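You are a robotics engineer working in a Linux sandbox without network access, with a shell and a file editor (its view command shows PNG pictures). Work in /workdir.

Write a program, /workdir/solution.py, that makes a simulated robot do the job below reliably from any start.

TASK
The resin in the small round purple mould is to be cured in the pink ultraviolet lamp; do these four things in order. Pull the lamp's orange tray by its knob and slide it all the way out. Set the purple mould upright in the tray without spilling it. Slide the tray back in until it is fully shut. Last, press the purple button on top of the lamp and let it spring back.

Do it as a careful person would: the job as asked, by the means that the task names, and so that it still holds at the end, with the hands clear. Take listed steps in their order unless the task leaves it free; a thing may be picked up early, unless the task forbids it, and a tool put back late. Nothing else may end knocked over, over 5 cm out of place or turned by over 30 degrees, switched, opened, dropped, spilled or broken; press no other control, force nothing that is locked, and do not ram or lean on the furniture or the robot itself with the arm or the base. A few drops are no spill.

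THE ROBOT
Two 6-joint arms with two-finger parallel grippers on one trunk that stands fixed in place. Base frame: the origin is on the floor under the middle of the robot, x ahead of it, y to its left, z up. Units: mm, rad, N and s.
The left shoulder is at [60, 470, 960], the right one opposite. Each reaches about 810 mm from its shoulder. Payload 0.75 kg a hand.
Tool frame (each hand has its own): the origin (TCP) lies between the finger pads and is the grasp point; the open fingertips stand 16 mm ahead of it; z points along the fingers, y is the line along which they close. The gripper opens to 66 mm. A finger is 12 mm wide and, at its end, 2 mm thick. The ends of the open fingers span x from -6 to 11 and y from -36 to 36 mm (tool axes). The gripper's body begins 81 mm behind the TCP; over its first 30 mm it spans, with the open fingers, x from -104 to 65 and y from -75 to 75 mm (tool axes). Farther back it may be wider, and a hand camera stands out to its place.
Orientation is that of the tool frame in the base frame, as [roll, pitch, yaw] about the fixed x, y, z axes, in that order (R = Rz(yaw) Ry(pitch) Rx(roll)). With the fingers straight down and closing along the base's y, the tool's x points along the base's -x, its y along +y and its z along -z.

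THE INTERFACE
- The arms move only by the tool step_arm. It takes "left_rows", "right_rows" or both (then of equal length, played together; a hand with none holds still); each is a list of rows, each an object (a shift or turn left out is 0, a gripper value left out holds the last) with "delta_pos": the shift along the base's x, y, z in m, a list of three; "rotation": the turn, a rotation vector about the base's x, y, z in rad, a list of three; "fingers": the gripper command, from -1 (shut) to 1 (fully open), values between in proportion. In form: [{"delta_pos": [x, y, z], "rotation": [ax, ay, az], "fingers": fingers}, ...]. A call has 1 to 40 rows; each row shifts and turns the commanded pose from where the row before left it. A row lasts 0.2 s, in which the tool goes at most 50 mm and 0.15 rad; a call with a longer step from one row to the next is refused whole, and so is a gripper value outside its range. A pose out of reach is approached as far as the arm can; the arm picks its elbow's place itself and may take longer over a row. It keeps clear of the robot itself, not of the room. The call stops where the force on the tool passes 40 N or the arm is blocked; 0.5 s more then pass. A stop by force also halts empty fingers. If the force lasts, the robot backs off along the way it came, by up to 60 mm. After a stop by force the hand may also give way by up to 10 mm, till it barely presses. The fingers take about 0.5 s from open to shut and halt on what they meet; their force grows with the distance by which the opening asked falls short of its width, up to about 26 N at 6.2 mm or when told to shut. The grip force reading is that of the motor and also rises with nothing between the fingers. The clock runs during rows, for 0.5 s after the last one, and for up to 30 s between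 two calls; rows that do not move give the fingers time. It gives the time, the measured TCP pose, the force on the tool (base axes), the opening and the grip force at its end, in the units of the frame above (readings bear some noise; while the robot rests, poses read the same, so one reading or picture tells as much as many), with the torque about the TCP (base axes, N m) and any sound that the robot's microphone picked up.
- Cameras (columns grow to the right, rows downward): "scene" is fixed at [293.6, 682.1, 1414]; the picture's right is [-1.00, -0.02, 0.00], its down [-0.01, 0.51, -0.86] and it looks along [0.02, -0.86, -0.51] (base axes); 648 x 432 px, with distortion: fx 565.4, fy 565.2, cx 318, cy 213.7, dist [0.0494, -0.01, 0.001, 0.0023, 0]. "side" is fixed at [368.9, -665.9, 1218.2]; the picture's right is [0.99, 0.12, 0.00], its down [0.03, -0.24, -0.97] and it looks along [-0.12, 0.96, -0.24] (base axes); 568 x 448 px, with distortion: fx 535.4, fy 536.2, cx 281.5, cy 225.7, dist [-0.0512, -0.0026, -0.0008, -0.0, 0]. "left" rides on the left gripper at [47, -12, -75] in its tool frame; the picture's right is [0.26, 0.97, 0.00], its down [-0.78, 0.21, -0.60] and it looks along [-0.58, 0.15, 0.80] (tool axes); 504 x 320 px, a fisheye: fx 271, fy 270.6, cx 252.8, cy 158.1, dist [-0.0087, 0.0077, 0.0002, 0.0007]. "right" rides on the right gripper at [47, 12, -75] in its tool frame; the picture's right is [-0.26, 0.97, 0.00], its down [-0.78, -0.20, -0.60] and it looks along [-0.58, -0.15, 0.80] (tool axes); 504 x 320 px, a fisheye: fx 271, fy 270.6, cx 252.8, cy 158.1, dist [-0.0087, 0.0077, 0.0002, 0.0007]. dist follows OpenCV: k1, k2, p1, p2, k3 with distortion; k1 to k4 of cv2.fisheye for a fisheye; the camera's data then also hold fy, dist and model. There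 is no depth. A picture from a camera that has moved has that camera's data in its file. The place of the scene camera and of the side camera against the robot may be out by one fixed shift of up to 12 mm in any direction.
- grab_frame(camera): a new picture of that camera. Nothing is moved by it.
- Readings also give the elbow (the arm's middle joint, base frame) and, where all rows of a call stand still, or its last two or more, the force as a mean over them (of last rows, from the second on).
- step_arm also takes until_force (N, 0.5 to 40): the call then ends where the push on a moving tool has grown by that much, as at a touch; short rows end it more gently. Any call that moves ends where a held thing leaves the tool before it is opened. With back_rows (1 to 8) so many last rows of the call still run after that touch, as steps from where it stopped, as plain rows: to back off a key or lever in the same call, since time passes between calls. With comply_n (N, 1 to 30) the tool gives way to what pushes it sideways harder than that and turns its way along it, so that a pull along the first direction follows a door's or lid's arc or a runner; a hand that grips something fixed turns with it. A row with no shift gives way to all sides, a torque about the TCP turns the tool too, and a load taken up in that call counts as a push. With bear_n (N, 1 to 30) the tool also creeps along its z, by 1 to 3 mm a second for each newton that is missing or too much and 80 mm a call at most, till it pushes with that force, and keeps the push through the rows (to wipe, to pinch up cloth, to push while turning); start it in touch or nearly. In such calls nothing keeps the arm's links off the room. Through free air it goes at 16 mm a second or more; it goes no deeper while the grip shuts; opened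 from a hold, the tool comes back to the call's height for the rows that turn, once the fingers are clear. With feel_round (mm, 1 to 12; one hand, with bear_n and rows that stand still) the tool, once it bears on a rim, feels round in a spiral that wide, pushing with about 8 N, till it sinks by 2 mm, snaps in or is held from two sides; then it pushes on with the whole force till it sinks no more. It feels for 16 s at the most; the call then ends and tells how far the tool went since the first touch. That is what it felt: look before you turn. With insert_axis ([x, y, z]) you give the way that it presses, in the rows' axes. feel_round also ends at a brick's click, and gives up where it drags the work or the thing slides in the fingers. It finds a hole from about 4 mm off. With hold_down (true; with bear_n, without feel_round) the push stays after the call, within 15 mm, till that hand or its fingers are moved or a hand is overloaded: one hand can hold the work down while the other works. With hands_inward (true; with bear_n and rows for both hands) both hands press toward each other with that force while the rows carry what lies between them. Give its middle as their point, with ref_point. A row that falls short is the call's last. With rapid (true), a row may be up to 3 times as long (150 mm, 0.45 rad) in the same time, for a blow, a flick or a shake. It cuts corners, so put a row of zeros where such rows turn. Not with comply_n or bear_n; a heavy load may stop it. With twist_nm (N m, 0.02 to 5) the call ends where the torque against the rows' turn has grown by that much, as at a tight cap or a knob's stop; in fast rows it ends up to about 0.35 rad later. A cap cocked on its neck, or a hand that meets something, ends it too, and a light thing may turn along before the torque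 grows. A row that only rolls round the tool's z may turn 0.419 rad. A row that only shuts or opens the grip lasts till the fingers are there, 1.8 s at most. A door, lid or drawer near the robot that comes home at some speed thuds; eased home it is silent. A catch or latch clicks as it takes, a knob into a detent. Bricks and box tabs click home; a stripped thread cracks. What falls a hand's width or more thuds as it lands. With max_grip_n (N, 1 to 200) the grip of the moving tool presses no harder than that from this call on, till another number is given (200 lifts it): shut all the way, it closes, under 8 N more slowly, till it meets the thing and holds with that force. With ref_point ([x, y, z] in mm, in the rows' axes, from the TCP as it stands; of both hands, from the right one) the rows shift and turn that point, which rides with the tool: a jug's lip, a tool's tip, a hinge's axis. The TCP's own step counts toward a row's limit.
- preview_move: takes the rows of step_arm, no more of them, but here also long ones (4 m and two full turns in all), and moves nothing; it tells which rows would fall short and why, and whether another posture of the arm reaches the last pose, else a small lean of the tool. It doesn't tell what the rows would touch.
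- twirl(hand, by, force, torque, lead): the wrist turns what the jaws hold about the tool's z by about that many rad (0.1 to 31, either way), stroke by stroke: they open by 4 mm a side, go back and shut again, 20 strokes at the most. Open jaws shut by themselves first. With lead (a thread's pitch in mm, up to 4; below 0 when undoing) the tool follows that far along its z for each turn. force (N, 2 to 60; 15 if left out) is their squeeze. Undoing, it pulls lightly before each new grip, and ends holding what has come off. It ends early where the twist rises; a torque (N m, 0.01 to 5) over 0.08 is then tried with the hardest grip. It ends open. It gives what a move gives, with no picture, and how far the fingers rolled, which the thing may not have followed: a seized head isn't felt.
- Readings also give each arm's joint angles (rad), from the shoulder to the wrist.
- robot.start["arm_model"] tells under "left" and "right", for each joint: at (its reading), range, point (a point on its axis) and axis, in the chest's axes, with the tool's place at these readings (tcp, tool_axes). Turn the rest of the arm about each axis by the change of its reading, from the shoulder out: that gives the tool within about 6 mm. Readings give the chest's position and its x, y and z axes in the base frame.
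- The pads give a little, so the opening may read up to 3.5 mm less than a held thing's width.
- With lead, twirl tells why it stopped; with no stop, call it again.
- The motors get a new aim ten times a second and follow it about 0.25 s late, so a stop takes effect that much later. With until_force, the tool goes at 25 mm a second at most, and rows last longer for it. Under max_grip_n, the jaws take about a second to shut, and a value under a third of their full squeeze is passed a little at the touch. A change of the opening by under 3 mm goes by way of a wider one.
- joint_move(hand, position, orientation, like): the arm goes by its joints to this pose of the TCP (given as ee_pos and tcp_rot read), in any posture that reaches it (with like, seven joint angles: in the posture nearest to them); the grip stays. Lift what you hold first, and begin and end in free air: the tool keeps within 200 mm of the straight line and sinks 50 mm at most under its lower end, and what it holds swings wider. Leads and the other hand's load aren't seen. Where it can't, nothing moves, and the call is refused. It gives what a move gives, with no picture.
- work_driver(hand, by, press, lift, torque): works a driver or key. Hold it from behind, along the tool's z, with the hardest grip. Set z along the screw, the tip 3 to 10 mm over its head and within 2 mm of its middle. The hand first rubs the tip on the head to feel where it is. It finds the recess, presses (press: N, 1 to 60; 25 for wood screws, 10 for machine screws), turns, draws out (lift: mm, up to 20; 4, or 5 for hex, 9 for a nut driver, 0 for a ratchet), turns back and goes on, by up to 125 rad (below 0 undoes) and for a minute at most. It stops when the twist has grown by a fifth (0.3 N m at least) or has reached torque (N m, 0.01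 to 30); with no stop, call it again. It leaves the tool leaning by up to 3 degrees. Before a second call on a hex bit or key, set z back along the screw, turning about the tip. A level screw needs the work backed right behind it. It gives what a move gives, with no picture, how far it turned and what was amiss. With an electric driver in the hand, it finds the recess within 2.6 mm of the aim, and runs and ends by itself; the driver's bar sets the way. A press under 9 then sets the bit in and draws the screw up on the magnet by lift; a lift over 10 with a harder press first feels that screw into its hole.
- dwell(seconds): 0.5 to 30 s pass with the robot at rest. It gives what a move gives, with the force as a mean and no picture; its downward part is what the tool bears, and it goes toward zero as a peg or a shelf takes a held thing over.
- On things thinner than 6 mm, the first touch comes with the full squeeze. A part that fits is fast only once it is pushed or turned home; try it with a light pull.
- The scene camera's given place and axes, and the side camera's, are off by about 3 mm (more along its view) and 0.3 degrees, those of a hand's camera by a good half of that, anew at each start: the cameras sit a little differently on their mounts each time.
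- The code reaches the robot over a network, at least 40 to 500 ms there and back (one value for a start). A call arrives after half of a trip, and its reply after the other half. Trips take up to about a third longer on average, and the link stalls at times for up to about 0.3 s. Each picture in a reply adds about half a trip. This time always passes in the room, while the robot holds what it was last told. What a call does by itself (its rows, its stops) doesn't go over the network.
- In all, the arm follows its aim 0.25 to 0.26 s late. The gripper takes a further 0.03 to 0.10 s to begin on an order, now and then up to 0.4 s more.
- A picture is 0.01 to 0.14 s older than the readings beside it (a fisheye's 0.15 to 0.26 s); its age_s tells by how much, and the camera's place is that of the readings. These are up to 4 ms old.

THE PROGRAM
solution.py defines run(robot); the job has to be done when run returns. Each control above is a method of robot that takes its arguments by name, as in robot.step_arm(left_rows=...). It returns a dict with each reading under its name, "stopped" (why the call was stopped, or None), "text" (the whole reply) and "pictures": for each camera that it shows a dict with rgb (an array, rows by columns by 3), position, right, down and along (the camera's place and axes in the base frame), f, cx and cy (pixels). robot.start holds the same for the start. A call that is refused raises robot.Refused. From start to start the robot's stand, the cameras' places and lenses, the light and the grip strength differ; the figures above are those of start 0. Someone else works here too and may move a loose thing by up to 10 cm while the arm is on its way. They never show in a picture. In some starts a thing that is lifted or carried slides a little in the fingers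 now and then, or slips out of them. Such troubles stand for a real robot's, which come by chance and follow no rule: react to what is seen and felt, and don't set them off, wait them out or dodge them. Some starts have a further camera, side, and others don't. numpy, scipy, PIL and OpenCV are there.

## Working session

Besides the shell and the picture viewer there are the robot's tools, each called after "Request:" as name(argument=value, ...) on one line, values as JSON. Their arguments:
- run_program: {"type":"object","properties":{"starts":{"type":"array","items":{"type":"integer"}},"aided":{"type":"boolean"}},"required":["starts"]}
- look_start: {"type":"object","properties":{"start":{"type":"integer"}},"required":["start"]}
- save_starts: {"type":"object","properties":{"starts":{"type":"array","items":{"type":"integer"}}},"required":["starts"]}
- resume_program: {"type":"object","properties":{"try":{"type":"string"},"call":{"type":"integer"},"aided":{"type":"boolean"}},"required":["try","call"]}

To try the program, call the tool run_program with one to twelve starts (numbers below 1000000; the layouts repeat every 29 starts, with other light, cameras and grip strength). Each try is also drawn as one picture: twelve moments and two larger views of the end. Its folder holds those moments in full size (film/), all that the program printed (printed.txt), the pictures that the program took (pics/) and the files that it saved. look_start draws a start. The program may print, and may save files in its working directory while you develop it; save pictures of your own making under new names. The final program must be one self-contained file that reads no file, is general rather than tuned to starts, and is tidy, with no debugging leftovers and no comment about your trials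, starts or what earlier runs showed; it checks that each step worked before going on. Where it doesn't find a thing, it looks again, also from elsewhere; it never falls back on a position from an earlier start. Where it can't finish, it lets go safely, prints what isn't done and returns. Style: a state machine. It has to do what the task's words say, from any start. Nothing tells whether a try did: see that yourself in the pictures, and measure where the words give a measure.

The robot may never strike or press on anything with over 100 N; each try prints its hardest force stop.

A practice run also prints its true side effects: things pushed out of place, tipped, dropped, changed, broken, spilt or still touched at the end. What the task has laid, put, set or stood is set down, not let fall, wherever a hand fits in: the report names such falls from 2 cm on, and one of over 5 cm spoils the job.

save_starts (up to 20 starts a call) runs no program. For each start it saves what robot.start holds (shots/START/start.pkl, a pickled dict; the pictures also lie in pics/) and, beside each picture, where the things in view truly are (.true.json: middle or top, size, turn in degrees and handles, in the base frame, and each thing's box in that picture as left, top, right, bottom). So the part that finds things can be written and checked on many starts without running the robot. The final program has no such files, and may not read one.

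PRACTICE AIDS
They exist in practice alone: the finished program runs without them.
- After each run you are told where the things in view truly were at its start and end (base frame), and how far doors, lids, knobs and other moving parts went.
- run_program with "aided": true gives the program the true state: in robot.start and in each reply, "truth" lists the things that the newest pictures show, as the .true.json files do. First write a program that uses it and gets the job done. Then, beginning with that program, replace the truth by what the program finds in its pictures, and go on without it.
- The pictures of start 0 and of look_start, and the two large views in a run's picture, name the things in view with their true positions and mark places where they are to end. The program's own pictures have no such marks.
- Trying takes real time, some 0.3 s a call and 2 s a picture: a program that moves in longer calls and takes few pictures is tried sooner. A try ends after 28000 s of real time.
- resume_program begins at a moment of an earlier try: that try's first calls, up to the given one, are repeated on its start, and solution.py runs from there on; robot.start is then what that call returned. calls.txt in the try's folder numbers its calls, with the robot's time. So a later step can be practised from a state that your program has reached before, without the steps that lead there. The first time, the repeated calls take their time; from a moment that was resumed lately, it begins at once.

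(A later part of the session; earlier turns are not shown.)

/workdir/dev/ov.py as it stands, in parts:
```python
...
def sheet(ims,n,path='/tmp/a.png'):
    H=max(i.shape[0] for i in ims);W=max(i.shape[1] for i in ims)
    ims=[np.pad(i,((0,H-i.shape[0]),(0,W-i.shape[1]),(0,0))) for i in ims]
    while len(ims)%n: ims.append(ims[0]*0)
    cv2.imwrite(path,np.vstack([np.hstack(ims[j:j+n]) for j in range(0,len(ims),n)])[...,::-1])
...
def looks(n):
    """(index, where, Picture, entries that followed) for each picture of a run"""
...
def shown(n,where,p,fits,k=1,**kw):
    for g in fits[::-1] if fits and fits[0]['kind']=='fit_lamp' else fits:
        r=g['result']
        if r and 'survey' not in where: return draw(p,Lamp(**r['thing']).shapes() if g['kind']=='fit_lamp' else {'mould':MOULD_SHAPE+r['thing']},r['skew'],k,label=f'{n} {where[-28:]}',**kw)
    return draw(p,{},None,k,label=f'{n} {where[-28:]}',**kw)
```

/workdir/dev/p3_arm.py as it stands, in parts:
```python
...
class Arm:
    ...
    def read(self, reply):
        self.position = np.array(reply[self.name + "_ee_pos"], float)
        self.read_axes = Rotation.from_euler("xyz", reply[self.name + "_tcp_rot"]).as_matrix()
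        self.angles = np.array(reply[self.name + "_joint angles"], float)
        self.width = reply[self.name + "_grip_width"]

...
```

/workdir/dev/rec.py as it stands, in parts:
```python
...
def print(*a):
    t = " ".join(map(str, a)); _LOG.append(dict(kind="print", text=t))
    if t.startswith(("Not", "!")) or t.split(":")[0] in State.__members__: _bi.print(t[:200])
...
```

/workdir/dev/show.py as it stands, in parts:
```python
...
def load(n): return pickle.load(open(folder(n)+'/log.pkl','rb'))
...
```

```bash
cd /workdir && python dev/show.py 9_9 plan,pick | head -70
```

```text
25 park l d (-31.8,217.5,119.6) p (230.8,327.2,1122.8) F -2,-1,-9 w 65.7  
26 use l d (0.0,0.0,0.0) p (228.9,328.7,1126.0) F -2,4,-6 w 65.7  
27 plan l d (75.3,-234.4,-137.2) p (303.8,95.4,984.3) F -5,14,-2 w 65.7  
   43 plan lamp (446.7,113.6,878.4) yaw 0.2 out 110.9 skew (0.9,11.1,2.0) p
   >> plan left 20 0 0 [-56. -15.  18.] 12.945852132410197
29 pick l d (2.9,-180.2,15.1) p (308.3,-85.0,998.3) F -3,16,-2 w 65.7  
   47 pick mould (330.0,-83.3,856.2) skew (0.9,10.8,2.0)
   48 pick mould (343.6,-444.5,820.5) skew (0.5,11.1,2.2)
31 pick l d (3.2,3.0,-57.3) p (308.2,-85.1,998.4) F -3,14,-2 w 65.7  
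32 pick l d (3.6,1.7,-79.4) p (307.1,-80.4,898.2) F 7,-33,-1 w 65.7  
33 pick l d (5.3,-5.2,42.6) p (312.7,-87.6,934.0) F -1,4,-8 w 65.7  
34 pick l d (-0.9,4.2,-15.0) p (312.3,-82.5,922.0) F 9,-34,2 w 65.7  
   54 pick mould (344.1,-84.1,856.5) skew (0.6,8.5,2.0)
   >> PICK: the mould is not where it was
46 park l d (0.4,-0.4,-4.1) p (230.0,329.5,1109.6) F 1,2,8 w 65.7  
47 use l d (0.0,0.0,0.0) p (230.6,330.2,1107.6) F -2,0,1 w 65.7  
48 plan l d (75.5,-232.1,-111.5) p (304.7,102.7,991.0) F -5,13,-2 w 65.7  
   78 plan lamp (445.9,113.9,880.0) yaw 0.1 out 111.6 skew (0.9,11.4,1.9) p
   >> plan left 20 0 0 [-56. -15.  18.] 13.55541698665199
50 pick l d (3.1,-187.5,9.4) p (309.8,-84.9,997.9) F -1,9,0 w 65.7  
   82 pick mould (329.5,-84.3,856.6) skew (1.1,11.1,2.0)
   83 pick fit_mould None
52 pick l d (1.2,1.9,-56.5) p (307.9,-82.2,919.0) F 8,-33,1 w 65.7  
   86 pick mould (344.6,-84.0,855.6) skew (0.9,8.6,2.0)
   >> PICK: the mould is not where it was
64 park l d (-8.6,9.4,11.2) p (228.6,330.6,1114.2) F 7,-6,7 w 65.7  
65 use l d (0.0,0.0,0.0) p (225.6,334.5,1114.5) F -1,6,-9 w 65.7  
66 plan l d (81.1,-235.5,-119.0) p (305.7,102.3,992.2) F -4,13,-2 w 65.7  
   110 plan lamp (444.6,114.3,880.5) yaw 0.2 out 110.3 skew (0.8,11.4,2.0) p
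   >> plan left 20 0 0 [-56. -15.  18.] 12.473446487966948
68 pick l d (2.4,-187.7,9.2) p (310.0,-85.4,996.6) F -1,10,-0 w 65.7  
   114 pick mould (330.0,-83.5,856.7) skew (1.0,11.2,2.0)
   115 pick fit_mould None
70 pick l d (1.6,3.1,-55.1) p (308.3,-82.1,920.6) F 7,-32,1 w 65.7  
   118 pick mould (344.4,-84.0,855.9) skew (0.9,8.3,2.0)
   >> PICK: the mould is not where it was
82 park l d (-7.2,11.7,11.6) p (227.9,333.1,1113.4) F 5,-6,8 w 65.7  
83 use l d (0.0,0.0,0.0) p (227.3,337.5,1113.1) F -1,6,-8 w 65.7  
84 plan l d (79.8,-241.2,-119.1) p (308.3,98.2,993.1) F -5,13,-2 w 65.7  
   142 plan lamp (445.0,116.2,880.2) yaw 0.3 out 110.4 skew (0.8,11.1,2.2) p
   >> plan left 20 0 0 [-56. -15.  18.] 12.542700057261168
86 pick l d (-1.2,-184.7,6.7) p (308.5,-86.8,997.4) F -0,3,3 w 65.7  
   146 pick mould (330.6,-83.5,856.3) skew (0.9,10.8,2.2)
   147 pick mould (345.1,-437.7,826.1) skew (0.4,11.1,2.1)
88 pick l d (3.7,4.5,-56.3) p (305.8,-79.5,919.3) F 7,-31,0 w 65.7  
89 pick l d (6.6,-3.7,-6.0) p (313.1,-84.7,932.5) F -8,28,-4 w 65.7  
90 pick l d (-0.6,1.1,-13.4) p (313.6,-83.5,920.2) F -4,11,1 w 65.7  
   152 pick mould (344.1,-84.1,856.7) skew (0.6,8.4,2.2)
   >> PICK: the mould is not where it was
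102 park l d (-0.2,1.1,-2.8) p (230.7,329.3,1108.3) F -0,-5,7 w 65.7  
103 use l d (0.0,0.0,0.0) p (230.4,330.7,1107.3) F -5,5,-10 w 65.7  
104 plan l d (77.2,-232.0,-112.1) p (306.6,104.0,992.7) F -4,13,-2 w 65.7  
   176 plan lamp (445.7,124.5,872.3) yaw 0.3 out 110.6 skew (0.8,11.1,2.1) p
   >> plan left 20 0 0 [-56. -15.  18.] 12.687325756698453
106 pick l d (1.7,-189.7,8.6) p (310.4,-83.3,998.9) F -2,13,-1 w 65.7  
   180 pick mould (330.1,-83.8,855.8) skew (1.0,10.8,2.1)
   181 pick mould (342.9,-443.7,823.9) skew (0.4,11.1,2.1)
108 pick l d (1.2,0.7,-58.3) p (307.7,-80.0,918.3) F 8,-33,2 w 65.7  
   184 pick mould (345.1,-84.0,855.9) skew (0.6,8.2,2.1)
   >> PICK: the mould is not where it was
```

```bash
cd /workdir && ls runs/009_start9 runs/009_start9/* | head -30; cat runs/009_start9/printed.txt | tail -20
```

```text
runs/009_start9/calls.txt
runs/009_start9/film.png
runs/009_start9/log.pkl
runs/009_start9/printed.txt
runs/009_start9/solution.py

runs/009_start9:
calls.txt
film
film.png
log.pkl
pics
printed.txt
solution.py

runs/009_start9/film:
00_0s.png
01_15s.png
02_35s.png
03_58s.png
04_78s.png
05_90s.png
06_113s.png
07_131s.png
08_151s.png
09_179s.png
10_204s.png
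11_228s.png

runs/009_start9/pics:
PICK: the mould is not where it was
PICK: the mould is not where it was
PICK: the mould is not where it was
PICK: the mould is not where it was
PICK: the mould is not where it was
Not done: set the mould in the tray; shut the tray; press the button
```

```bash
cd /workdir && python dev/show.py 9_9 open_tray | head -40; cat > /tmp/v.py <<'E'
exec(open('dev/ov.py').read())
K=looks('9_9')
print([(k[0],k[1]) for k in K[:14]])
sheet([shown(*k) for k in K[4:12]],3)
E
python /tmp/v.py; python - <<'E'
import json,glob
for f in glob.glob('/workdir/shots/9/pics/*scene*.true.json')+glob.glob('/workdir/shots/9/*scene*.true.json'): print(open(f).read()[:1500])
E
```

```text
7 face_knob l d (89.0,-222.6,-84.2) p (315.2,113.9,1032.5) F -3,12,-2 w 66.0  
8 face_knob l d (-3.1,1.2,23.3) p (313.6,110.9,1045.2) F 6,-12,1 w 66.0  
   19 open_tray lamp (460.8,114.7,863.9) yaw -0.1 out 30.1 skew (1.2,0.5,2.5) bkp
10 face_knob l d (30.2,1.2,-63.8) p (340.8,111.4,998.2) F 0,-2,6 w 66.0  
   22 open_tray lamp (459.1,114.9,861.6) yaw -0.0 out 29.5 skew (0.8,0.6,2.4) bkp
12 face_knob l d (38.0,3.6,-56.8) p (382.0,116.6,938.8) F 1,-3,6 w 66.0  
   25 open_tray lamp (459.9,114.4,861.1) yaw -0.0 out 30.5 skew (0.6,0.8,2.4) bkp
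14 slide_tray l d (11.2,-1.1,-17.4) p (390.1,115.7,919.5) F -3,4,4 w 66.0  
15 slide_tray l d (14.3,-1.3,-15.4) p (402.8,117.3,902.0) F -9,11,3 w 66.0  
16 slide_tray l d (1.6,-2.9,2.1) p (405.1,113.6,904.7) F -9,13,-0 w 66.0  
17 slide_tray l d (0.0,0.0,0.0) p (406.5,113.3,904.5) F -5,7,0 w 20.1  
18 slide_tray l d (-23.4,-1.7,17.9) p (385.3,112.6,904.3) F 10,-13,-8 w 20.1  
19 slide_tray l d (-45.3,0.0,0.0) p (339.0,112.4,906.2) F 9,-13,-7 w 20.1  
20 slide_tray l d (-17.0,0.0,0.0) p (325.4,111.7,908.7) F 10,-12,-9 w 20.1  
21 slide_tray l d (-3.4,0.0,0.0) p (322.8,113.5,910.3) F 13,-14,-9 w 20.1  
22 slide_tray l d (0.0,0.0,0.0) p (318.5,111.9,912.8) F 5,-13,-3 w 65.7  
23 back_off l d (-58.2,1.5,81.3) p (261.8,112.5,990.4) F 2,-2,-8 w 65.7  
   37 open_tray lamp (454.8,113.7,861.9) yaw 0.1 out 109.5 skew (0.7,0.2,2.3) bkp
   >> Done: pull the tray out
[(1, 'survey'), (2, 'survey'), (3, 'survey'), (4, 'survey'), (9, 'open_tray/slide_tray/face_knob/see_lamp'), (11, 'open_tray/slide_tray/face_knob/see_lamp'), (13, 'open_tray/slide_tray/face_knob/see_lamp'), (24, 'open_tray/slide_tray/see_lamp'), (28, 'plan/see_lamp'), (30, 'pick/see_mould'), (35, 'pick/see_mould'), (40, 'survey'), (41, 'survey'), (42, 'survey')]
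{"time_s": 0.0, "things": [{"name": "ultraviolet lamp drawer", "centre": [481.0, 120.0, 884.0], "handles": [[411.0, 120.0, 900.0]], "moves": "slides", "axis": [-1.0, 0.0, 0.0], "now": 30.0, "shut_open": [0.0, 110.0], "box": [206, 252, 261, 329]}, {"name": "charm mould", "centre": [355.0, -80.0, 869.0], "size": [54.0, 53.0, 18.0], "yaw": -90.0, "tilt": 0, "foot_top_z": [860.0, 878.0], "box": [299, 239, 323, 259]}, {"name": "ultraviolet lamp tray", "top": [490.0, 120.0, 876.0], "size": [140.0, 90.0], "yaw": -90.0}, {"name": "ultraviolet lamp key", "centre": [500.0, 60.0, 958.0], "handles": [[500.0, 60.0, 962.0]], "moves": "slides", "axis": [0.0, 0.0, -1.0], "now": -0.0, "shut_open": [0.0, 3.0], "box": [217, 239, 226, 246]}, {"name": "curing cabinet dial", "centre": [401.0, 370.0, 940.0], "handles": [[395.0, 370.0, 940.0]], "moves": "turns", "axis": [1.0, 0.0, 0.0], "pivot": [410.0, 370.0, 940.0], "now": 0.0, "shut_open": [0.0, 90.0], "box": [189, 364, 208, 384]}, {"name": "coaster mould", "centre": [355.0, 285.0, 871.0], "size": [96.0, 94.0, 22.0], "yaw": -90.0, "tilt": 0, "foot_top_z": [860.0, 882.0], "box": [220, 346, 277, 398]}, {"name": "lid", "centre": [360.0, -340.0, 973.0], "size": [24.0, 24.0, 16.0], "yaw": -90.0, "tilt": 0, "foot_top_z": [965.0, 981.0]}, {"name": "ultraviolet lamp", "centre": [540.0, 120.0, 907.0], "size": [200.0, 150.0, 95.0], "yaw": -90.0, "tilt": 0, "foot_top_z": [860.0, 955.0], "box": [135, 227, 247, 333]}, {"name": "bottle warmer dial", "centre": 
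```

View /tmp/a.png

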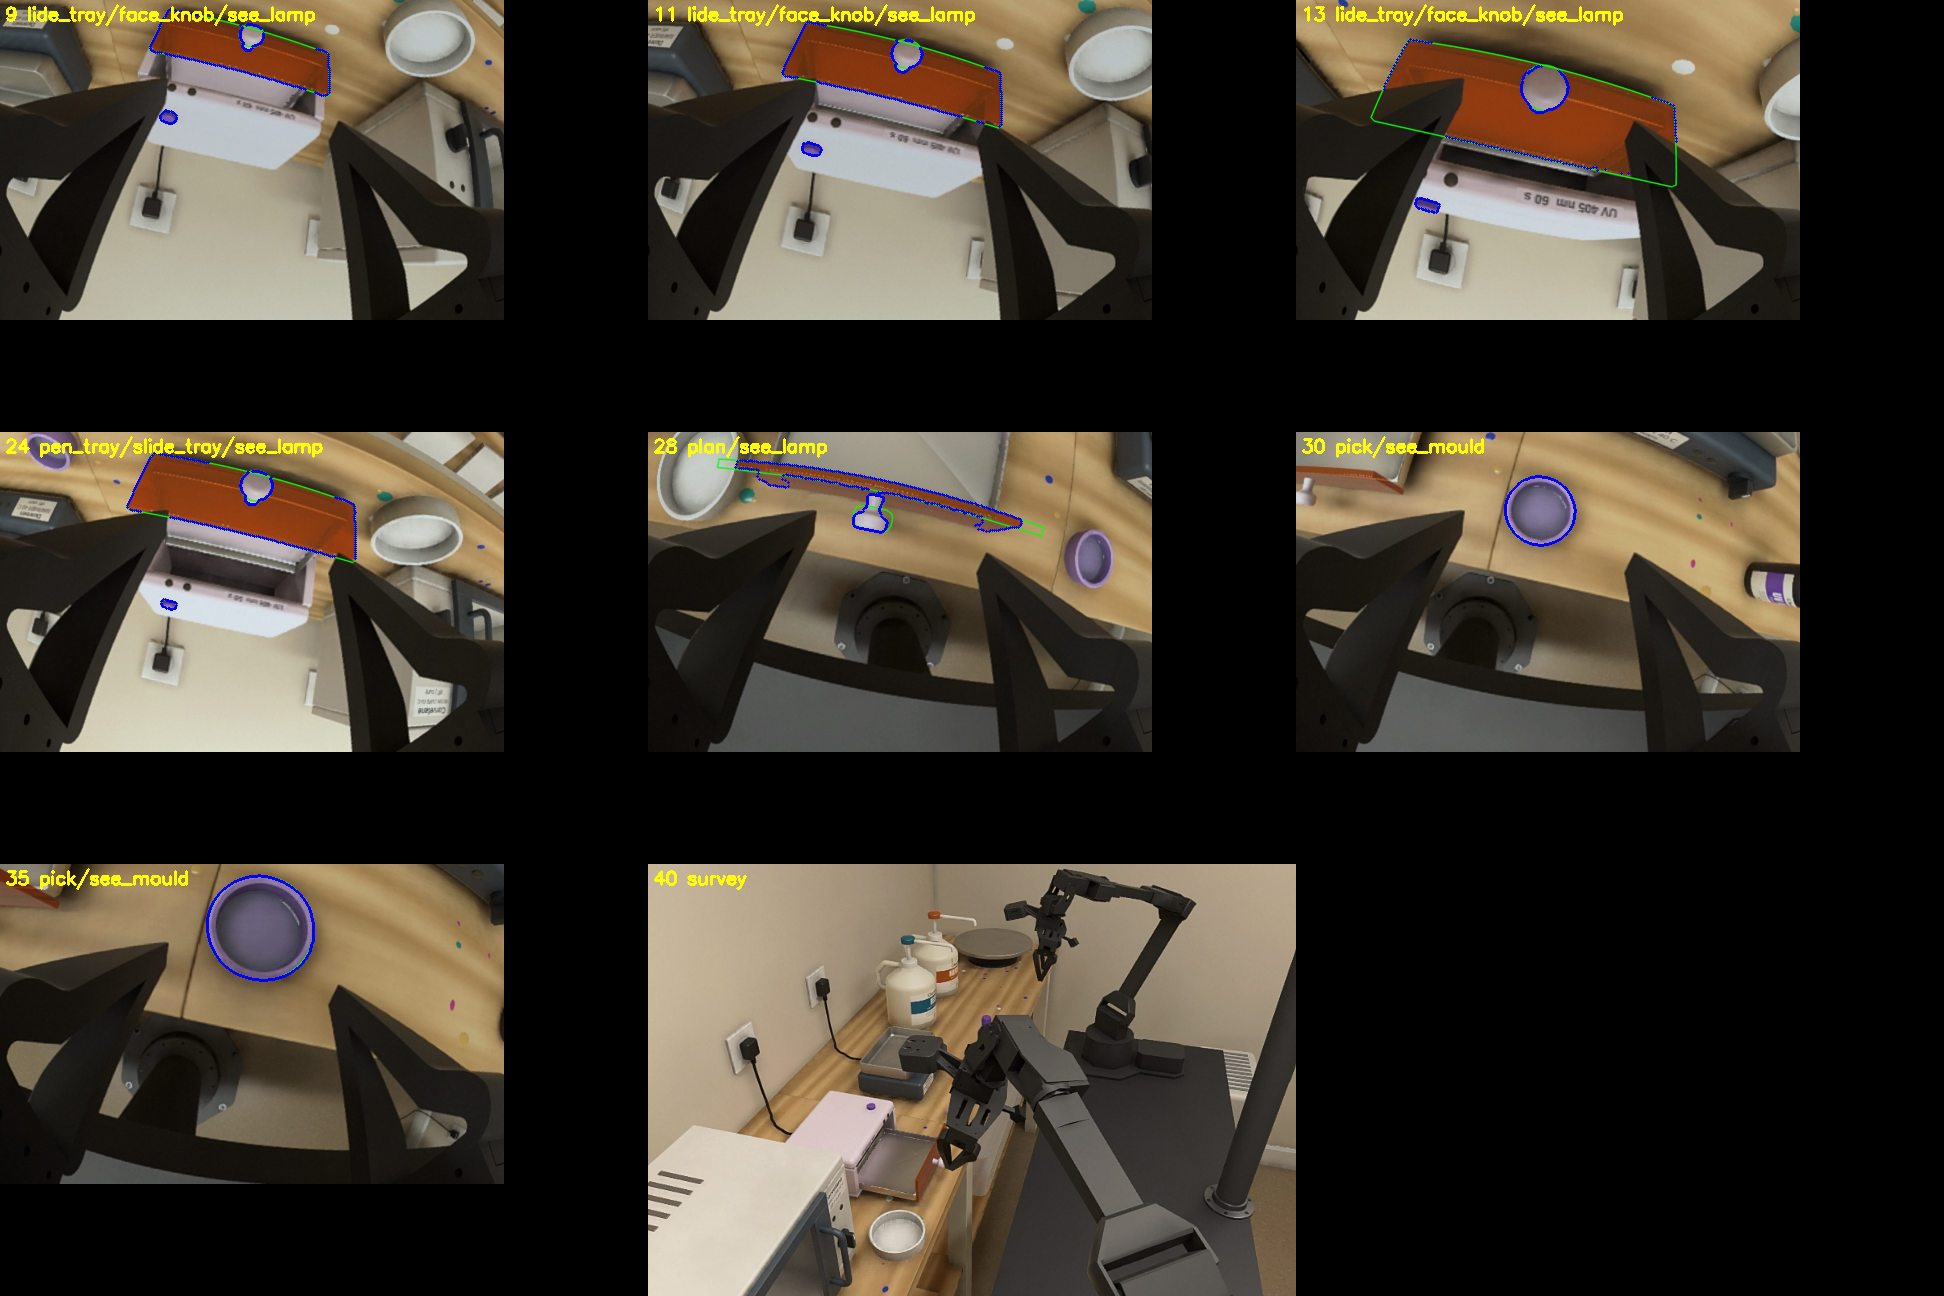

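```bash
cd /workdir && python dev/show.py 9_13 "" sp | cut -c1-150 | head -70; python dev/show.py 9_13 press mp | cut -c1-150
```

```text
   21 open_tray lamp (515.6,28.0,858.8) yaw 0.0 out 29.2 skew (0.7,-1.1,-1.5) bkp
   24 open_tray lamp (517.6,26.7,858.2) yaw 0.2 out 30.5 skew (0.5,-1.0,-1.7) bkp
   27 open_tray lamp (518.9,26.4,857.6) yaw 0.2 out 31.8 skew (0.5,-0.7,-1.6) bkp
   38 open_tray lamp (517.5,30.4,859.1) yaw -0.3 out 111.1 skew (0.4,-0.9,-1.3) bkp
   >> Done: pull the tray out
   44 plan lamp (498.4,26.0,868.9) yaw -0.6 out 111.1 skew (0.0,5.5,2.2) p
   >> plan right 15 0 0 [-62. -15.  18.] 13.211206743918426
   49 pick mould (373.6,-167.9,849.7) skew (0.1,5.6,2.2)
   50 pick fit_mould None
   53 pick mould (390.2,-178.6,847.6) skew (-0.3,5.5,2.3)
   >> PICK: the mould is not where it was
   80 plan lamp (488.0,-23.3,914.2) yaw -0.8 out 102.3 skew (-0.3,3.9,1.7) p
   >> plan right 10 0 0 [-59. -15.  18.] 12.788809431603578
   85 pick mould (378.9,-167.6,855.2) skew (-1.2,3.9,1.7)
   86 pick fit_mould None
   89 pick mould (391.8,-175.7,853.5) skew (-0.1,3.3,1.8)
   >> PICK: the mould is not where it was
   116 plan lamp (490.8,-11.8,900.5) yaw -1.0 out 103.5 skew (-0.5,3.1,1.5) p
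   >> plan right 10 0 0 [-59. -15.  18.] 13.985882582630486
   121 pick mould (382.9,-167.3,855.0) skew (-1.1,2.5,1.5)
   122 pick fit_mould None
   125 pick mould (392.7,-175.3,854.3) skew (-0.4,2.3,1.5)
   >> PICK: the mould is not where it was
   152 plan lamp (508.9,28.2,849.9) yaw -0.6 out 111.0 skew (-0.9,-3.8,1.4) kp
   >> plan right 30 0 0 [-44. -15.  18.] 14.734591564538054
   157 pick mould (398.2,-173.2,849.1) skew (-1.0,-3.4,1.4)
   158 pick fit_mould None
   161 pick mould (398.8,-183.1,853.4) skew (-2.5,-3.1,1.5)
   162 pick mould (413.6,-181.6,773.4) skew (-0.9,-3.7,1.5)
   167 pick mould (401.2,-181.0,855.1) skew (-1.8,-3.3,1.4)
   >> held [-6.3  0.  19.6] [-3.4 -1.7 19.3] [-0.8  0.5 -0. ] 52.3
   172 carry mould (401.5,-181.2,866.2) skew (-1.8,-3.2,1.4)
   >> held [-6.3  0.  19.6] [-3.  -1.7 19.3] [-0.9  0.5 -0. ] 52.3
   179 carry mould (466.1,-135.7,863.3) skew (-1.7,-3.4,1.5)
   >> held [-6.3  0.  19.6] [-2.8 -1.8 19.1] [-0.8  0.4  0.1] 52.3
   185 carry mould (466.5,-90.5,891.1) skew (-1.7,-3.3,1.4)
   >> held [-6.3  0.  19.6] [-3.  -2.1 19.4] [-0.8  0.4  0. ] 52.3
   192 carry mould (466.3,7.8,891.2) skew (-1.4,-3.6,1.4)
   >> held [-6.3  0.  19.6] [-3.6 -2.1 18.4] [-0.5  0.2  0. ] 51.9
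   >> lowered [-41.3 -14.   19.2]
   204 set_down mould (466.9,21.7,869.3) skew (-2.0,-2.4,1.4)
   >> Done: set the mould in the tray
   210 shut_tray lamp (519.0,30.4,859.5) yaw -0.6 out 108.8 skew (0.3,-1.1,-1.4) bkp
   213 shut_tray lamp (517.7,30.0,858.7) yaw -0.5 out 107.8 skew (0.3,-0.9,-1.4) bkp
   216 shut_tray lamp (517.6,29.6,858.4) yaw -0.5 out 107.9 skew (0.3,-0.6,-1.5) bkp
   227 shut_tray lamp (517.7,28.5,857.5) yaw -0.5 out 0.0 skew (0.4,-0.8,-1.4) bkp
   >> Done: shut the tray
   235 press lamp (518.2,29.3,857.9) yaw 0.2 out -0.8 skew (-2.8,-3.9,0.9) bkp
   >> button [566.6 -34.7 959.4]
   >> button [565.4 -36.9 959.4]
   >> press [565.4 -36.9 959.4] [4.1 1.5 2.8] False
   >> PRESS: the button did not click
   274 press lamp (527.6,13.2,854.4) yaw -2.1 out 11.7 skew (-4.4,-4.0,2.0) kp
   >> button [562.8 -31.1 955.9]
   >> button [560.  -33.4 955.9]
   >> press [560.  -33.4 955.9] [-8.7 -6.6  8.6] True
   304 press lamp (514.7,18.1,852.9) yaw -1.0 out -0.3 skew (-3.6,-4.6,0.8) bkp
   >> Done: press the button
138 park l d (-225.3,300.5,127.9) p (230.1,328.4,1135.5) F 5,-8,6 w 65.9  
139 face_knob r d (177.0,364.7,-118.9) p (402.5,24.3,1017.3) F -4,-9,-0 w 65.5  
140 face_knob r d (-2.5,3.3,36.1) p (400.7,28.9,1055.3) F -6,-13,-3 w 65.5  
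141 face_knob r d (1.7,3.7,-45.6) p (400.7,31.7,1008.8) F -9,-21,-4 w 65.5  
142 face_knob r d (-0.6,-3.8,44.8) p (400.9,31.9,1032.0) F -1,-1,-6 w 65.5  
144 press r d (86.8,-116.9,24.5) p (490.4,-82.8,1062.8) F 16,15,4 w 65.5  
145 press r d (-2.5,-1.8,-10.1) p (487.9,-88.4,1050.5) F 17,13,4 w 65.5  
   >> button [566.6 -34.7 959.4]
147 press r d (45.8,26.6,-57.7) p (527.4,-64.2,1010.3) F -16,-12,-2 w 65.5  
   >> button [565.4 -36.9 959.4]
149 press r d (0.0,0.0,0.0) p (528.5,-64.5,1010.6) F -14,-11,-2 w 0.0  
150 press r d (31.5,23.1,-3.7) p (559.5,-40.3,1007.0) F -20,-15,-4 w 0.0  
151 press r d (0.5,-1.1,-16.1) p (560.6,-41.0,993.4) F 3,4,6 w 0.0  
152 press r d (-0.6,-0.4,-31.5) p (563.3,-39.9,977.8) F 6,5,16 w 0.0  
153 press r d (0.0,0.0,-8.0) p (564.1,-39.9,977.7) F 6,5,18 w 0.0  
   >> press [565.4 -36.9 959.4] [4.1 1.5 2.8] False
155 press r d (-0.5,-0.4,54.3) p (560.1,-43.3,989.3) F -8,-7,-5 w 0.0  
156 back_off r d (-32.7,-27.1,42.4) p (531.6,-66.6,1026.9) F 18,14,1 w 0.0  
157 press r d (0.0,0.0,0.0) p (530.5,-67.3,1026.0) F 18,14,2 w 65.9  
   >> PRESS: the button did not click
167 face_knob r d (200.1,244.8,-144.5) p (429.2,-87.1,954.4) F -9,-13,-0 w 65.9  
168 face_knob r d (1.2,2.7,27.5) p (431.8,-83.3,960.4) F 2,1,-8 w 65.9  
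170 press r d (83.5,19.3,92.8) p (507.9,-63.8,1067.0) F -9,-9,-3 w 65.9  
171 press r d (7.3,-0.2,5.7) p (508.3,-64.8,1061.9) F -10,-10,-4 w 65.9  
172 press r d (6.9,0.8,10.8) p (510.0,-66.1,1064.1) F -6,-5,-3 w 65.9  
173 press r d (5.2,2.1,8.6) p (510.0,-66.0,1064.3) F -7,-5,-2 w 65.9  
   >> button [562.8 -31.1 955.9]
175 press r d (29.6,26.7,-41.5) p (512.8,-63.6,1049.6) F -1,1,-0 w 65.9  
176 press r d (26.8,24.3,-26.8) p (518.1,-59.0,1038.8) F 1,3,-5 w 65.9  
177 press r d (21.5,19.7,-16.0) p (519.7,-57.8,1035.2) F 2,2,-7 w 65.9  
178 press r d (19.9,18.5,-12.4) p (520.1,-57.4,1033.5) F 2,2,-3 w 65.9  
   >> button [560.  -33.4 955.9]
180 press r d (0.0,0.0,0.0) p (520.7,-56.7,1030.5) F 0,2,-5 w 0.0  
181 press r d (38.1,22.8,-25.5) p (522.5,-55.9,1029.9) F 1,2,-4 w 0.0  
182 press r d (36.3,22.0,-24.9) p (523.6,-55.1,1030.5) F 1,2,-3 w 0.0  
183 press r d (35.2,21.2,-25.5) p (524.6,-55.3,1031.0) F -0,0,-2 w 0.0  
184 press r d (34.2,21.4,-26.0) p (527.1,-54.1,1032.0) F 0,2,0 w 0.0  
185 press r d (31.7,20.2,-43.0) p (529.5,-53.5,1032.6) F -2,0,3 w 0.0  
186 press r d (29.3,19.6,-43.6) p (532.7,-52.1,1028.3) F -2,-1,3 w 0.0  
187 press r d (26.1,18.2,-39.3) p (534.9,-50.7,1026.4) F -3,-2,4 w 0.0  
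188 press r d (23.9,16.8,-37.4) p (538.4,-49.7,1012.8) F -3,-2,4 w 0.0  
189 press r d (20.4,15.8,-52.8) p (550.1,-40.5,981.6) F -5,-3,4 w 0.0  heard: click, click
   >> press [560.  -33.4 955.9] [-8.7 -6.6  8.6] True
191 press r d (0.0,0.0,30.0) p (550.2,-40.9,982.2) F -3,-2,3 w 0.0  heard: click, click
192 back_off r d (-25.3,-10.0,77.7) p (527.8,-52.6,1030.9) F 2,2,-5 w 0.0  heard: click
193 press r d (0.0,0.0,0.0) p (526.6,-53.5,1053.5) F -4,-4,-2 w 65.9  
194 face_knob r d (-127.4,71.5,-25.0) p (400.9,21.6,1031.7) F 5,9,4 w 65.9  
196 park r d (-172.0,-354.0,100.1) p (229.1,-330.9,1140.2) F 7,8,7 w 65.9  
   >> Done: press the button
```

```bash
cd /workdir && python dev/show.py 9_14 "" msp | cut -c1-170 | awk '/Done: set the/{f=1} f' | head -90
```

```text
   >> Done: set the mould in the tray
69 park r d (-184.5,-397.9,124.2) p (413.5,66.5,1014.0) F 1,-2,-4 w 65.9  stops so far: 1, the hardest at 40 N
70 park r d (0.0,0.0,0.0) p (411.2,61.8,1016.4) F -1,-4,-4 w 65.9  stops so far: 1, the hardest at 40 N
71 face_knob l d (46.7,-253.3,-100.2) p (270.9,112.3,1037.7) F -3,13,-5 w 65.5  stops so far: 1, the hardest at 40 N
72 face_knob l d (2.0,-34.3,-4.1) p (270.7,111.6,1037.8) F -3,14,-5 w 65.5  stops so far: 1, the hardest at 40 N
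73 face_knob l d (2.2,-33.6,-4.2) p (270.7,111.4,1037.9) F -3,13,-4 w 65.5  stops so far: 1, the hardest at 40 N
74 face_knob l d (2.2,-33.4,-4.3) p (270.7,111.2,1038.1) F -3,12,-3 w 65.5  stops so far: 1, the hardest at 40 N
   107 shut_tray lamp (510.5,65.9,863.7) yaw -0.3 out 110.1 skew (-0.4,1.0,1.2) kp
76 face_knob l d (41.7,-44.3,-41.3) p (271.2,110.3,1037.2) F -3,8,-2 w 65.5  stops so far: 1, the hardest at 40 N
77 face_knob l d (41.2,-43.4,-40.4) p (271.3,109.8,1037.2) F -2,5,1 w 65.5  stops so far: 1, the hardest at 40 N
78 face_knob l d (41.1,-42.9,-40.4) p (271.3,109.7,1037.2) F -1,4,0 w 65.5  stops so far: 1, the hardest at 40 N
79 face_knob l d (41.1,-42.8,-40.4) p (271.3,109.6,1037.2) F -1,4,0 w 65.5  stops so far: 1, the hardest at 40 N
   113 shut_tray lamp (511.1,66.0,863.8) yaw -0.3 out 110.4 skew (-0.4,0.9,1.3) kp
81 face_knob l d (78.7,-42.8,-93.6) p (271.3,109.5,1037.3) F -1,4,-0 w 65.5  stops so far: 1, the hardest at 40 N
82 face_knob l d (78.7,-42.7,-93.7) p (271.3,109.4,1037.3) F -1,4,1 w 65.5  stops so far: 1, the hardest at 40 N
83 face_knob l d (78.7,-42.6,-93.7) p (271.3,109.3,1037.3) F -2,3,1 w 65.5  stops so far: 1, the hardest at 40 N
84 face_knob l d (78.7,-42.5,-93.7) p (271.4,109.3,1037.3) F -1,4,1 w 65.5  stops so far: 1, the hardest at 40 N
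   119 shut_tray lamp (511.7,66.2,863.9) yaw -0.2 out 110.7 skew (-0.4,0.9,1.4) kp
86 slide_tray l d (14.9,-6.1,-18.6) p (271.4,109.2,1037.5) F -2,4,-0 w 65.5  stops so far: 1, the hardest at 40 N
87 slide_tray l d (14.9,-6.0,-18.8) p (271.4,109.1,1037.5) F -1,4,0 w 65.5  stops so far: 1, the hardest at 40 N
88 slide_tray l d (14.9,-5.9,-18.8) p (271.5,109.1,1037.5) F -2,4,0 w 65.5  stops so far: 1, the hardest at 40 N
89 slide_tray l d (14.8,-5.9,-18.8) p (271.5,109.0,1037.5) F -2,4,-0 w 65.5  stops so far: 1, the hardest at 40 N
90 slide_tray l d (29.8,-11.9,-37.5) p (271.5,109.0,1037.5) F -2,3,-0 w 65.5  stops so far: 1, the hardest at 40 N
91 slide_tray l d (29.8,-11.9,-37.5) p (271.6,108.9,1037.5) F -1,3,0 w 65.5  stops so far: 1, the hardest at 40 N
92 slide_tray l d (29.7,-11.8,-37.5) p (271.6,108.8,1037.5) F -1,4,1 w 65.5  stops so far: 1, the hardest at 40 N
93 slide_tray l d (29.7,-11.7,-37.5) p (271.7,108.8,1037.5) F -2,3,1 w 65.5  stops so far: 1, the hardest at 40 N
94 slide_tray l d (44.5,-17.8,-56.1) p (271.7,108.7,1037.5) F -1,3,1 w 65.5  stops so far: 1, the hardest at 40 N
95 slide_tray l d (44.5,-17.7,-56.1) p (271.7,108.7,1037.5) F -2,4,2 w 65.5  stops so far: 1, the hardest at 40 N
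96 slide_tray l d (44.5,-17.7,-56.1) p (271.7,108.5,1037.3) F -2,5,2 w 65.5  stops so far: 1, the hardest at 40 N
97 slide_tray l d (44.5,-17.5,-55.9) p (271.7,108.5,1037.3) F -1,3,2 w 65.5  stops so far: 1, the hardest at 40 N
98 slide_tray l d (59.4,-23.5,-74.5) p (271.8,108.4,1037.2) F -2,3,2 w 65.5  stops so far: 1, the hardest at 40 N
99 slide_tray l d (59.3,-23.4,-74.4) p (271.8,108.4,1037.2) F -1,3,1 w 65.5  stops so far: 1, the hardest at 40 N
100 slide_tray l d (59.3,-23.4,-74.4) p (271.8,108.3,1037.2) F -1,3,1 w 65.5  stops so far: 1, the hardest at 40 N
101 slide_tray l d (59.3,-23.3,-74.4) p (271.9,108.3,1037.1) F -2,2,1 w 65.5  stops so far: 1, the hardest at 40 N
102 slide_tray l d (74.2,-29.4,-92.9) p (271.9,108.2,1037.1) F -2,2,1 w 65.5  stops so far: 1, the hardest at 40 N
103 slide_tray l d (74.2,-29.3,-92.9) p (271.9,108.2,1037.0) F -0,3,1 w 65.5  stops so far: 1, the hardest at 40 N
104 slide_tray l d (74.2,-29.3,-92.8) p (272.0,108.1,1037.0) F -1,3,1 w 65.5  stops so far: 1, the hardest at 40 N
105 slide_tray l d (74.1,-29.2,-92.8) p (272.0,108.1,1036.9) F -1,3,1 w 65.5  stops so far: 1, the hardest at 40 N
106 slide_tray l d (89.0,-35.3,-111.4) p (272.0,108.1,1036.9) F -1,2,2 w 65.5  stops so far: 1, the hardest at 40 N
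107 slide_tray l d (89.0,-35.3,-111.4) p (272.0,108.0,1036.8) F 0,3,1 w 65.5  stops so far: 1, the hardest at 40 N
108 slide_tray l d (89.0,-35.2,-111.3) p (272.1,108.0,1036.8) F -1,2,2 w 65.5  stops so far: 1, the hardest at 40 N
109 slide_tray l d (88.9,-35.2,-111.3) p (272.1,108.1,1036.7) F -0,0,2 w 65.5  stops so far: 1, the hardest at 40 N
110 slide_tray l d (103.9,-41.4,-129.8) p (272.1,108.1,1036.6) F -1,-0,1 w 65.5  stops so far: 1, the hardest at 40 N
111 slide_tray l d (103.9,-41.4,-129.7) p (272.1,108.2,1036.5) F -0,0,1 w 65.5  stops so far: 1, the hardest at 40 N
112 slide_tray l d (103.9,-41.5,-129.6) p (272.1,108.2,1036.4) F -0,-0,1 w 65.5  stops so far: 1, the hardest at 40 N
113 slide_tray l d (103.9,-41.5,-129.5) p (272.1,108.2,1036.4) F -1,0,2 w 65.5  stops so far: 1, the hardest at 40 N
114 slide_tray l d (0.0,0.0,0.0) p (272.5,108.3,1036.5) F -0,4,-3 w 0.0  stops so far: 1, the hardest at 40 N
   >> SHUT_TRAY: the fingers shut to 0 mm, not on the knob
115 let_go l d (0.0,0.0,0.0) p (272.9,108.5,1036.6) F 0,-3,2 w 65.9  stops so far: 1, the hardest at 40 N
116 back_off l d (-41.9,0.5,83.5) p (232.1,103.8,1107.0) F 2,-1,-9 w 65.9  stops so far: 1, the hardest at 40 N
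117 park l d (-2.1,226.2,3.1) p (230.1,331.5,1126.0) F 5,-8,6 w 65.9  stops so far: 1, the hardest at 40 N
122 park l d (4.2,-5.8,-23.9) p (230.9,329.6,1106.5) F 2,1,8 w 65.9  stops so far: 1, the hardest at 40 N
123 park r d (-180.4,-389.9,70.8) p (410.4,-150.8,1180.9) F -6,-8,-10 w 65.9 STOP 25 (right hand): the arm was blocked; the commanded pose is now the measured one stops s
   >> SURVEY: the right arm was stopped in row 25 (right hand): the arm was blocked; the commanded pose is now the measured one
124 let_go l d (0.0,0.0,0.0) p (230.4,329.3,1105.4) F 1,0,-2 w 65.9  stops so far: 2, the hardest at 40 N
125 back_off l d (-11.9,-1.3,79.1) p (218.6,328.4,1183.9) F -2,7,-13 w 65.9  stops so far: 2, the hardest at 40 N
126 park l d (6.0,7.8,-66.1) p (226.8,333.3,1117.7) F 5,-7,8 w 65.9  stops so far: 2, the hardest at 40 N
131 park l d (7.2,-7.5,-15.4) p (231.3,328.5,1106.4) F -0,1,8 w 65.9  stops so far: 2, the hardest at 40 N
132 park r d (-180.4,-179.2,-70.8) p (410.3,-150.5,1180.4) F -2,-3,-5 w 65.9  stops so far: 2, the hardest at 40 N
133 face_knob l d (88.9,-150.7,-152.5) p (318.4,181.9,949.7) F -4,11,-0 w 65.9  stops so far: 2, the hardest at 40 N
   189 shut_tray fit_lamp None
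   >> SHUT_TRAY: the left hand does not see the lamp
135 let_go l d (0.0,0.0,0.0) p (318.5,181.2,950.3) F -4,10,-1 w 65.9  stops so far: 2, the hardest at 40 N
136 back_off l d (-45.0,-2.8,79.6) p (276.1,176.1,1019.0) F 3,-0,-9 w 65.9  stops so far: 2, the hardest at 40 N
137 park l d (-46.1,153.9,91.1) p (231.7,327.5,1117.1) F 2,-2,-8 w 65.9  stops so far: 2, the hardest at 40 N
142 park l d (-1.7,2.5,-7.0) p (229.8,329.8,1113.7) F 5,-7,9 w 65.9  stops so far: 2, the hardest at 40 N
143 park r d (-180.3,-179.5,-70.3) p (410.2,-150.4,1180.5) F -1,-1,-2 w 65.9  stops so far: 2, the hardest at 40 N
144 face_knob l d (48.0,-270.8,-78.8) p (275.3,63.3,1031.5) F -3,16,-4 w 65.9  stops so far: 2, the hardest at 40 N
145 face_knob l d (-2.1,2.4,27.8) p (275.6,61.6,1046.6) F 4,-12,0 w 65.9  stops so far: 2, the hardest at 40 N
   212 shut_tray lamp (509.6,66.2,864.1) yaw -0.2 out 110.0 skew (-0.2,1.2,1.4) bkp
147 face_knob l d (36.6,2.4,-65.8) p (309.8,65.0,998.4) F 0,-3,7 w 65.9  stops so far: 2, the hardest at 40 N
   215 shut_tray lamp (509.9,65.2,862.7) yaw -0.2 out 110.6 skew (-0.4,1.3,1.6) bkp
149 face_knob l d (38.7,0.8,-55.8) p (348.4,66.3,941.1) F -1,-0,6 w 65.9  stops so far: 2, the hardest at 40 N
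   218 shut_tray lamp (509.5,64.4,861.4) yaw -0.2 out 110.6 skew (-0.7,1.5,1.9) bkp
151 slide_tray l d (12.8,-0.8,-18.3) p (360.8,66.2,922.5) F -2,2,6 w 65.9  stops so far: 2, the hardest at 40 N
152 slide_tray l d (13.1,-1.4,-18.1) p (372.1,67.4,900.7) F -8,14,2 w 65.9  stops so far: 2, the hardest at 40 N
153 slide_tray l d (1.8,-2.6,3.7) p (374.2,62.7,904.5) F -7,15,-1 w 65.9  stops so far: 2, the hardest at 40 N
154 slide_tray l d (0.0,0.0,0.0) p (375.5,63.1,904.7) F -5,12,1 w 20.2  stops so far: 2, the hardest at 40 N
155 slide_tray l d (55.6,-0.2,0.0) p (428.4,64.1,904.4) F -10,12,1 w 20.2  stops so far: 2, the hardest at 40 N
156 slide_tray l d (44.7,-0.1,0.0) p (475.9,64.5,904.0) F -11,18,0 w 19.9  stops so far: 2, the hardest at 40 N
157 slide_tray l d (15.2,-0.0,0.0) p (486.7,62.8,902.5) F -20,20,2 w 18.7  stops so far: 2, the hardest at 40 N
158 slide_tray l d (4.4,-0.0,0.0) p (488.5,60.5,902.3) F -22,20,2 w 18.7  stops so far: 2, the hardest at 40 N
159 slide_tray l d (0.0,0.0,0.0) p (493.6,62.2,902.0) F -14,15,-1 w 65.7  stops so far: 2, the hardest at 40 N
160 back_off l d (-54.8,-1.3,104.4) p (444.6,59.4,987.1) F 3,-4,-6 w 65.7  stops so far: 2, the hardest at 40 N
   230 shut_tray lamp (511.3,60.3,862.0) yaw 1.0 out 0.1 skew (-1.0,1.3,0.7) bkp
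   >> Done: shut the tray
162 park l d (-214.6,270.6,123.0) p (231.2,326.9,1135.2) F 6,-8,6 w 65.7  stops so far: 2, the hardest at 40 N
163 face_knob r d (-15.7,208.6,-144.4) p (412.3,-145.3,1174.9) F 6,8,9 w 65.9  stops so far: 2, the hardest at 40 N
164 face_knob r d (-17.8,203.5,-138.8) p (409.2,-142.5,1177.2) F 9,10,14 w 65.9  stops so far: 2, the hardest at 40 N
165 face_knob r d (-14.7,200.7,-141.1) p (407.0,-137.8,1173.0) F -5,-7,-10 w 65.9  stops so far: 2, the hardest at 40 N
```

```bash
cd /workdir && python - <<'E'
import sys; sys.path.insert(0,'dev')
from show import *
L=load('9_14')
for e in L:
    if e['kind']=='step_arm' and (48<=e['n']<=70 or e['n'] in(123,132)):
        r=e['reply']; rows=e['args'].get('right_rows'); 
        if not rows: continue
        d=1000*sum(np.array(x.get('delta_pos',[0,0,0])) for x in rows); rr=np.degrees(sum(np.array(x.get('rotation',[0,0,0])) for x in rows))
        print(e['n'],e['where'][-18:],f(d),f(rr),'p',f(r['right_ee_pos']),'q',np.degrees(r['right_joint angles']).round().astype(int),r['right_contact_force'],(r['stopped'] or '')[:150])
        if e['n'] in (69,): print(r['text'])
    if e['kind']=='print' : print(e['text'][:100]) if 'plan' in e['text'] else 0
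m=L[0]['reply']['arm_model']['right']; print(np.degrees(m['range']).round(), m['axis'], m['point'])
E
```

```text
plan right 30 0 0 [-47. -15.  18.] 11.94702771791994
48 carry/bring (18.1,8.4,2.3) (0.0,0.0,0.0) p (433.7,-98.9,894.5) q [ 56  25   0  96 -49  42 -93] [-10.1, -14.7, 0.6] 
49 carry/bring (18.6,9.6,1.7) (0.0,0.0,0.0) p (453.0,-90.0,896.1) q [ 54  28   0  91 -47  43 -97] [-10.6, -15.0, -0.7] 
51 carry/bring (-0.1,14.9,9.4) (0.0,0.0,0.0) p (454.9,-76.4,904.7) q [ 55  30   0  87 -45  45 -99] [-10.7, -16.8, -1.3] 
52 carry/bring (-2.1,16.2,10.1) (0.0,0.0,0.0) p (453.2,-61.3,914.1) q [  56   31    0   83  -43   49 -101] [-10.2, -17.2, -0.7] 
53 carry/bring (-0.6,16.0,10.1) (0.0,0.0,0.0) p (452.9,-44.1,923.4) q [  58   33    0   77  -41   52 -103] [-10.4, -19.1, -1.8] 
55 carry/bring (0.1,24.4,0.2) (0.0,0.0,0.0) p (452.4,-20.1,923.2) q [  59   37    0   70  -40   55 -104] [-10.6, -19.9, -1.4] 
56 carry/bring (0.7,24.9,0.6) (0.0,0.0,0.0) p (453.8,3.5,923.5) q [  60   42    0   61  -39   59 -106] [-12.2, -23.5, -2.1] 
57 carry/bring (-0.6,25.7,0.5) (0.0,0.0,0.0) p (454.4,30.9,923.4) q [  62   48    0   50  -37   64 -109] [-14.1, -27.3, -3.5] 
58 carry/bring (-1.1,22.8,0.8) (0.0,0.0,0.0) p (453.0,53.8,922.6) q [  63   55    0   36  -36   70 -111] [-16.5, -32.7, -3.0] 
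60 t_down/lower/bring (0.4,7.9,-13.4) (0.0,0.0,0.0) p (453.1,62.5,910.2) q [  63   59    0   31  -36   71 -112] [-15.6, -30.6, -2.6] 
61 set_down/lower (0.0,0.0,-12.0) (0.0,0.0,0.0) p (452.7,63.2,899.1) q [  63   59    0   32  -36   70 -111] [1.3, 1.0, 3.0] 
62 set_down/release (0.0,0.0,0.0) (0.0,0.0,0.0) p (453.0,63.4,899.1) q [  63   60    0   32  -36   70 -111] [-14.5, -29.7, -1.4] 
63 set_down/release (-4.2,2.0,43.3) (1.9,-0.9,0.0) p (449.2,64.0,910.9) q [  64   60    0   29  -36   72 -113] [-1.6, -3.2, -7.9] 
64 set_down/release (-1.4,-0.6,7.5) (0.0,0.0,0.0) p (447.9,63.8,918.9) q [  64   59    0   29  -36   74 -113] [3.8, 6.1, -7.2] 
65 set_down/release (-5.3,-0.4,18.8) (0.0,0.0,0.0) p (442.8,64.8,937.6) q [  64   59    0   26  -35   76 -114] [2.3, 3.8, -6.7] 
66 n/release/back_off (-29.7,0.2,52.1) (0.0,0.0,0.0) p (414.2,66.5,1008.3) q [  67   58    0   14  -35   87 -119] [0.5, -4.4, -1.9] 
67 set_down/release (0.0,0.0,0.0) (0.0,0.0,0.0) p (413.8,66.2,1009.1) q [  67   58    0   13  -35   87 -119] [-0.8, -3.1, -2.4] 
69 lide_tray/use/park (-184.5,-397.9,124.2) (0.8,19.8,0.8) p (413.5,66.5,1014.0) q [  67   58    0   12  -35   87 -119] [0.7, -1.6, -3.5] 
time_s: 106.0
left_ee_pos: [229.9, 327.2, 1129.0]
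left_tcp_rot: [-3.117, 0.204, 3.138]
left_contact_force: [0.2, 0.3, -0.4]
left_wrist_torque: [-0.03, 0.0, -0.06]
left_grip_width: 65.5
left_gripper_force: 0.1
left_joint angles: [0.817, -0.532, 0.0, 1.848, -0.131, 1.669, 0.787]
left_elbow: [-9.0, 544.2, 1248.9]
right_ee_pos: [413.5, 66.5, 1014.0]
right_tcp_rot: [-3.075, -0.712, -0.012]
right_contact_force: [0.7, -1.6, -3.5]
right_wrist_torque: [0.3, -0.05, 0.19]
right_grip_width: 65.9
right_gripper_force: 0.0
right_joint angles: [1.169, 1.019, 0.0, 0.216, -0.616, 1.525, -2.08]
right_elbow: [172.2, -206.0, 1066.0]
right hand out of reach, approached as far as the arm can: row 2 (row 2: the arm is stretched; short by 13.0 mm and 0.017 rad)
right joints allow a turn about the tool's z of: [5.061, -0.873]
chest position: [0.1, -0.0, 959.9]
chest axes: [[1.0, 0.0, 0.0], [0.0, 1.0, 0.0], [0.0, 0.0, 1.0]]
stops so far: 1, the hardest at 40 N
70 lide_tray/use/park (0.0,0.0,0.0) (117.5,10.6,-136.0) p (411.2,61.8,1016.4) q [ 68  60   0   9 -37  90 -49] [-1.3, -4.3, -4.4] 
123 survey/park (-180.4,-389.9,70.8) (37.5,15.2,-100.9) p (410.4,-150.8,1180.9) q [ 54  43   0   1 -37 127  21] [-6.1, -7.8, -10.4] stopped in row 25 (right hand): the arm was blocked; the commanded pose is now the measured one
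132 survey/park (-180.4,-179.2,-70.8) (18.2,4.0,-5.6) p (410.3,-150.5,1180.4) q [ 54  43   0   1 -37 127  21] [-1.5, -3.2, -4.9] 
[[-175.  175.]
 [-104.   70.]
 [   0.    0.]
 [   2.  178.]
 [-175.  175.]
 [-105.  126.]
 [-175.  175.]] [[0.0, 0.0, 1.0], [-0.8664, 0.4993, 0.0], [0.0, 0.0, 0.0], [-0.8664, 0.4993, 0.0], [0.48, 0.8328, 0.2758], [-0.8665, 0.4991, 0.0008], [-0.007, -0.0105, -0.9999]] [[60.0, -470.0, -48.0], [60.0, -470.0, 0.0], [60.0, -470.0, 0.0], [128.4, -351.3, 273.5], [224.4, -184.8, 328.6], [272.4, -101.5, 356.2], [271.7, -102.6, 251.5]]
```

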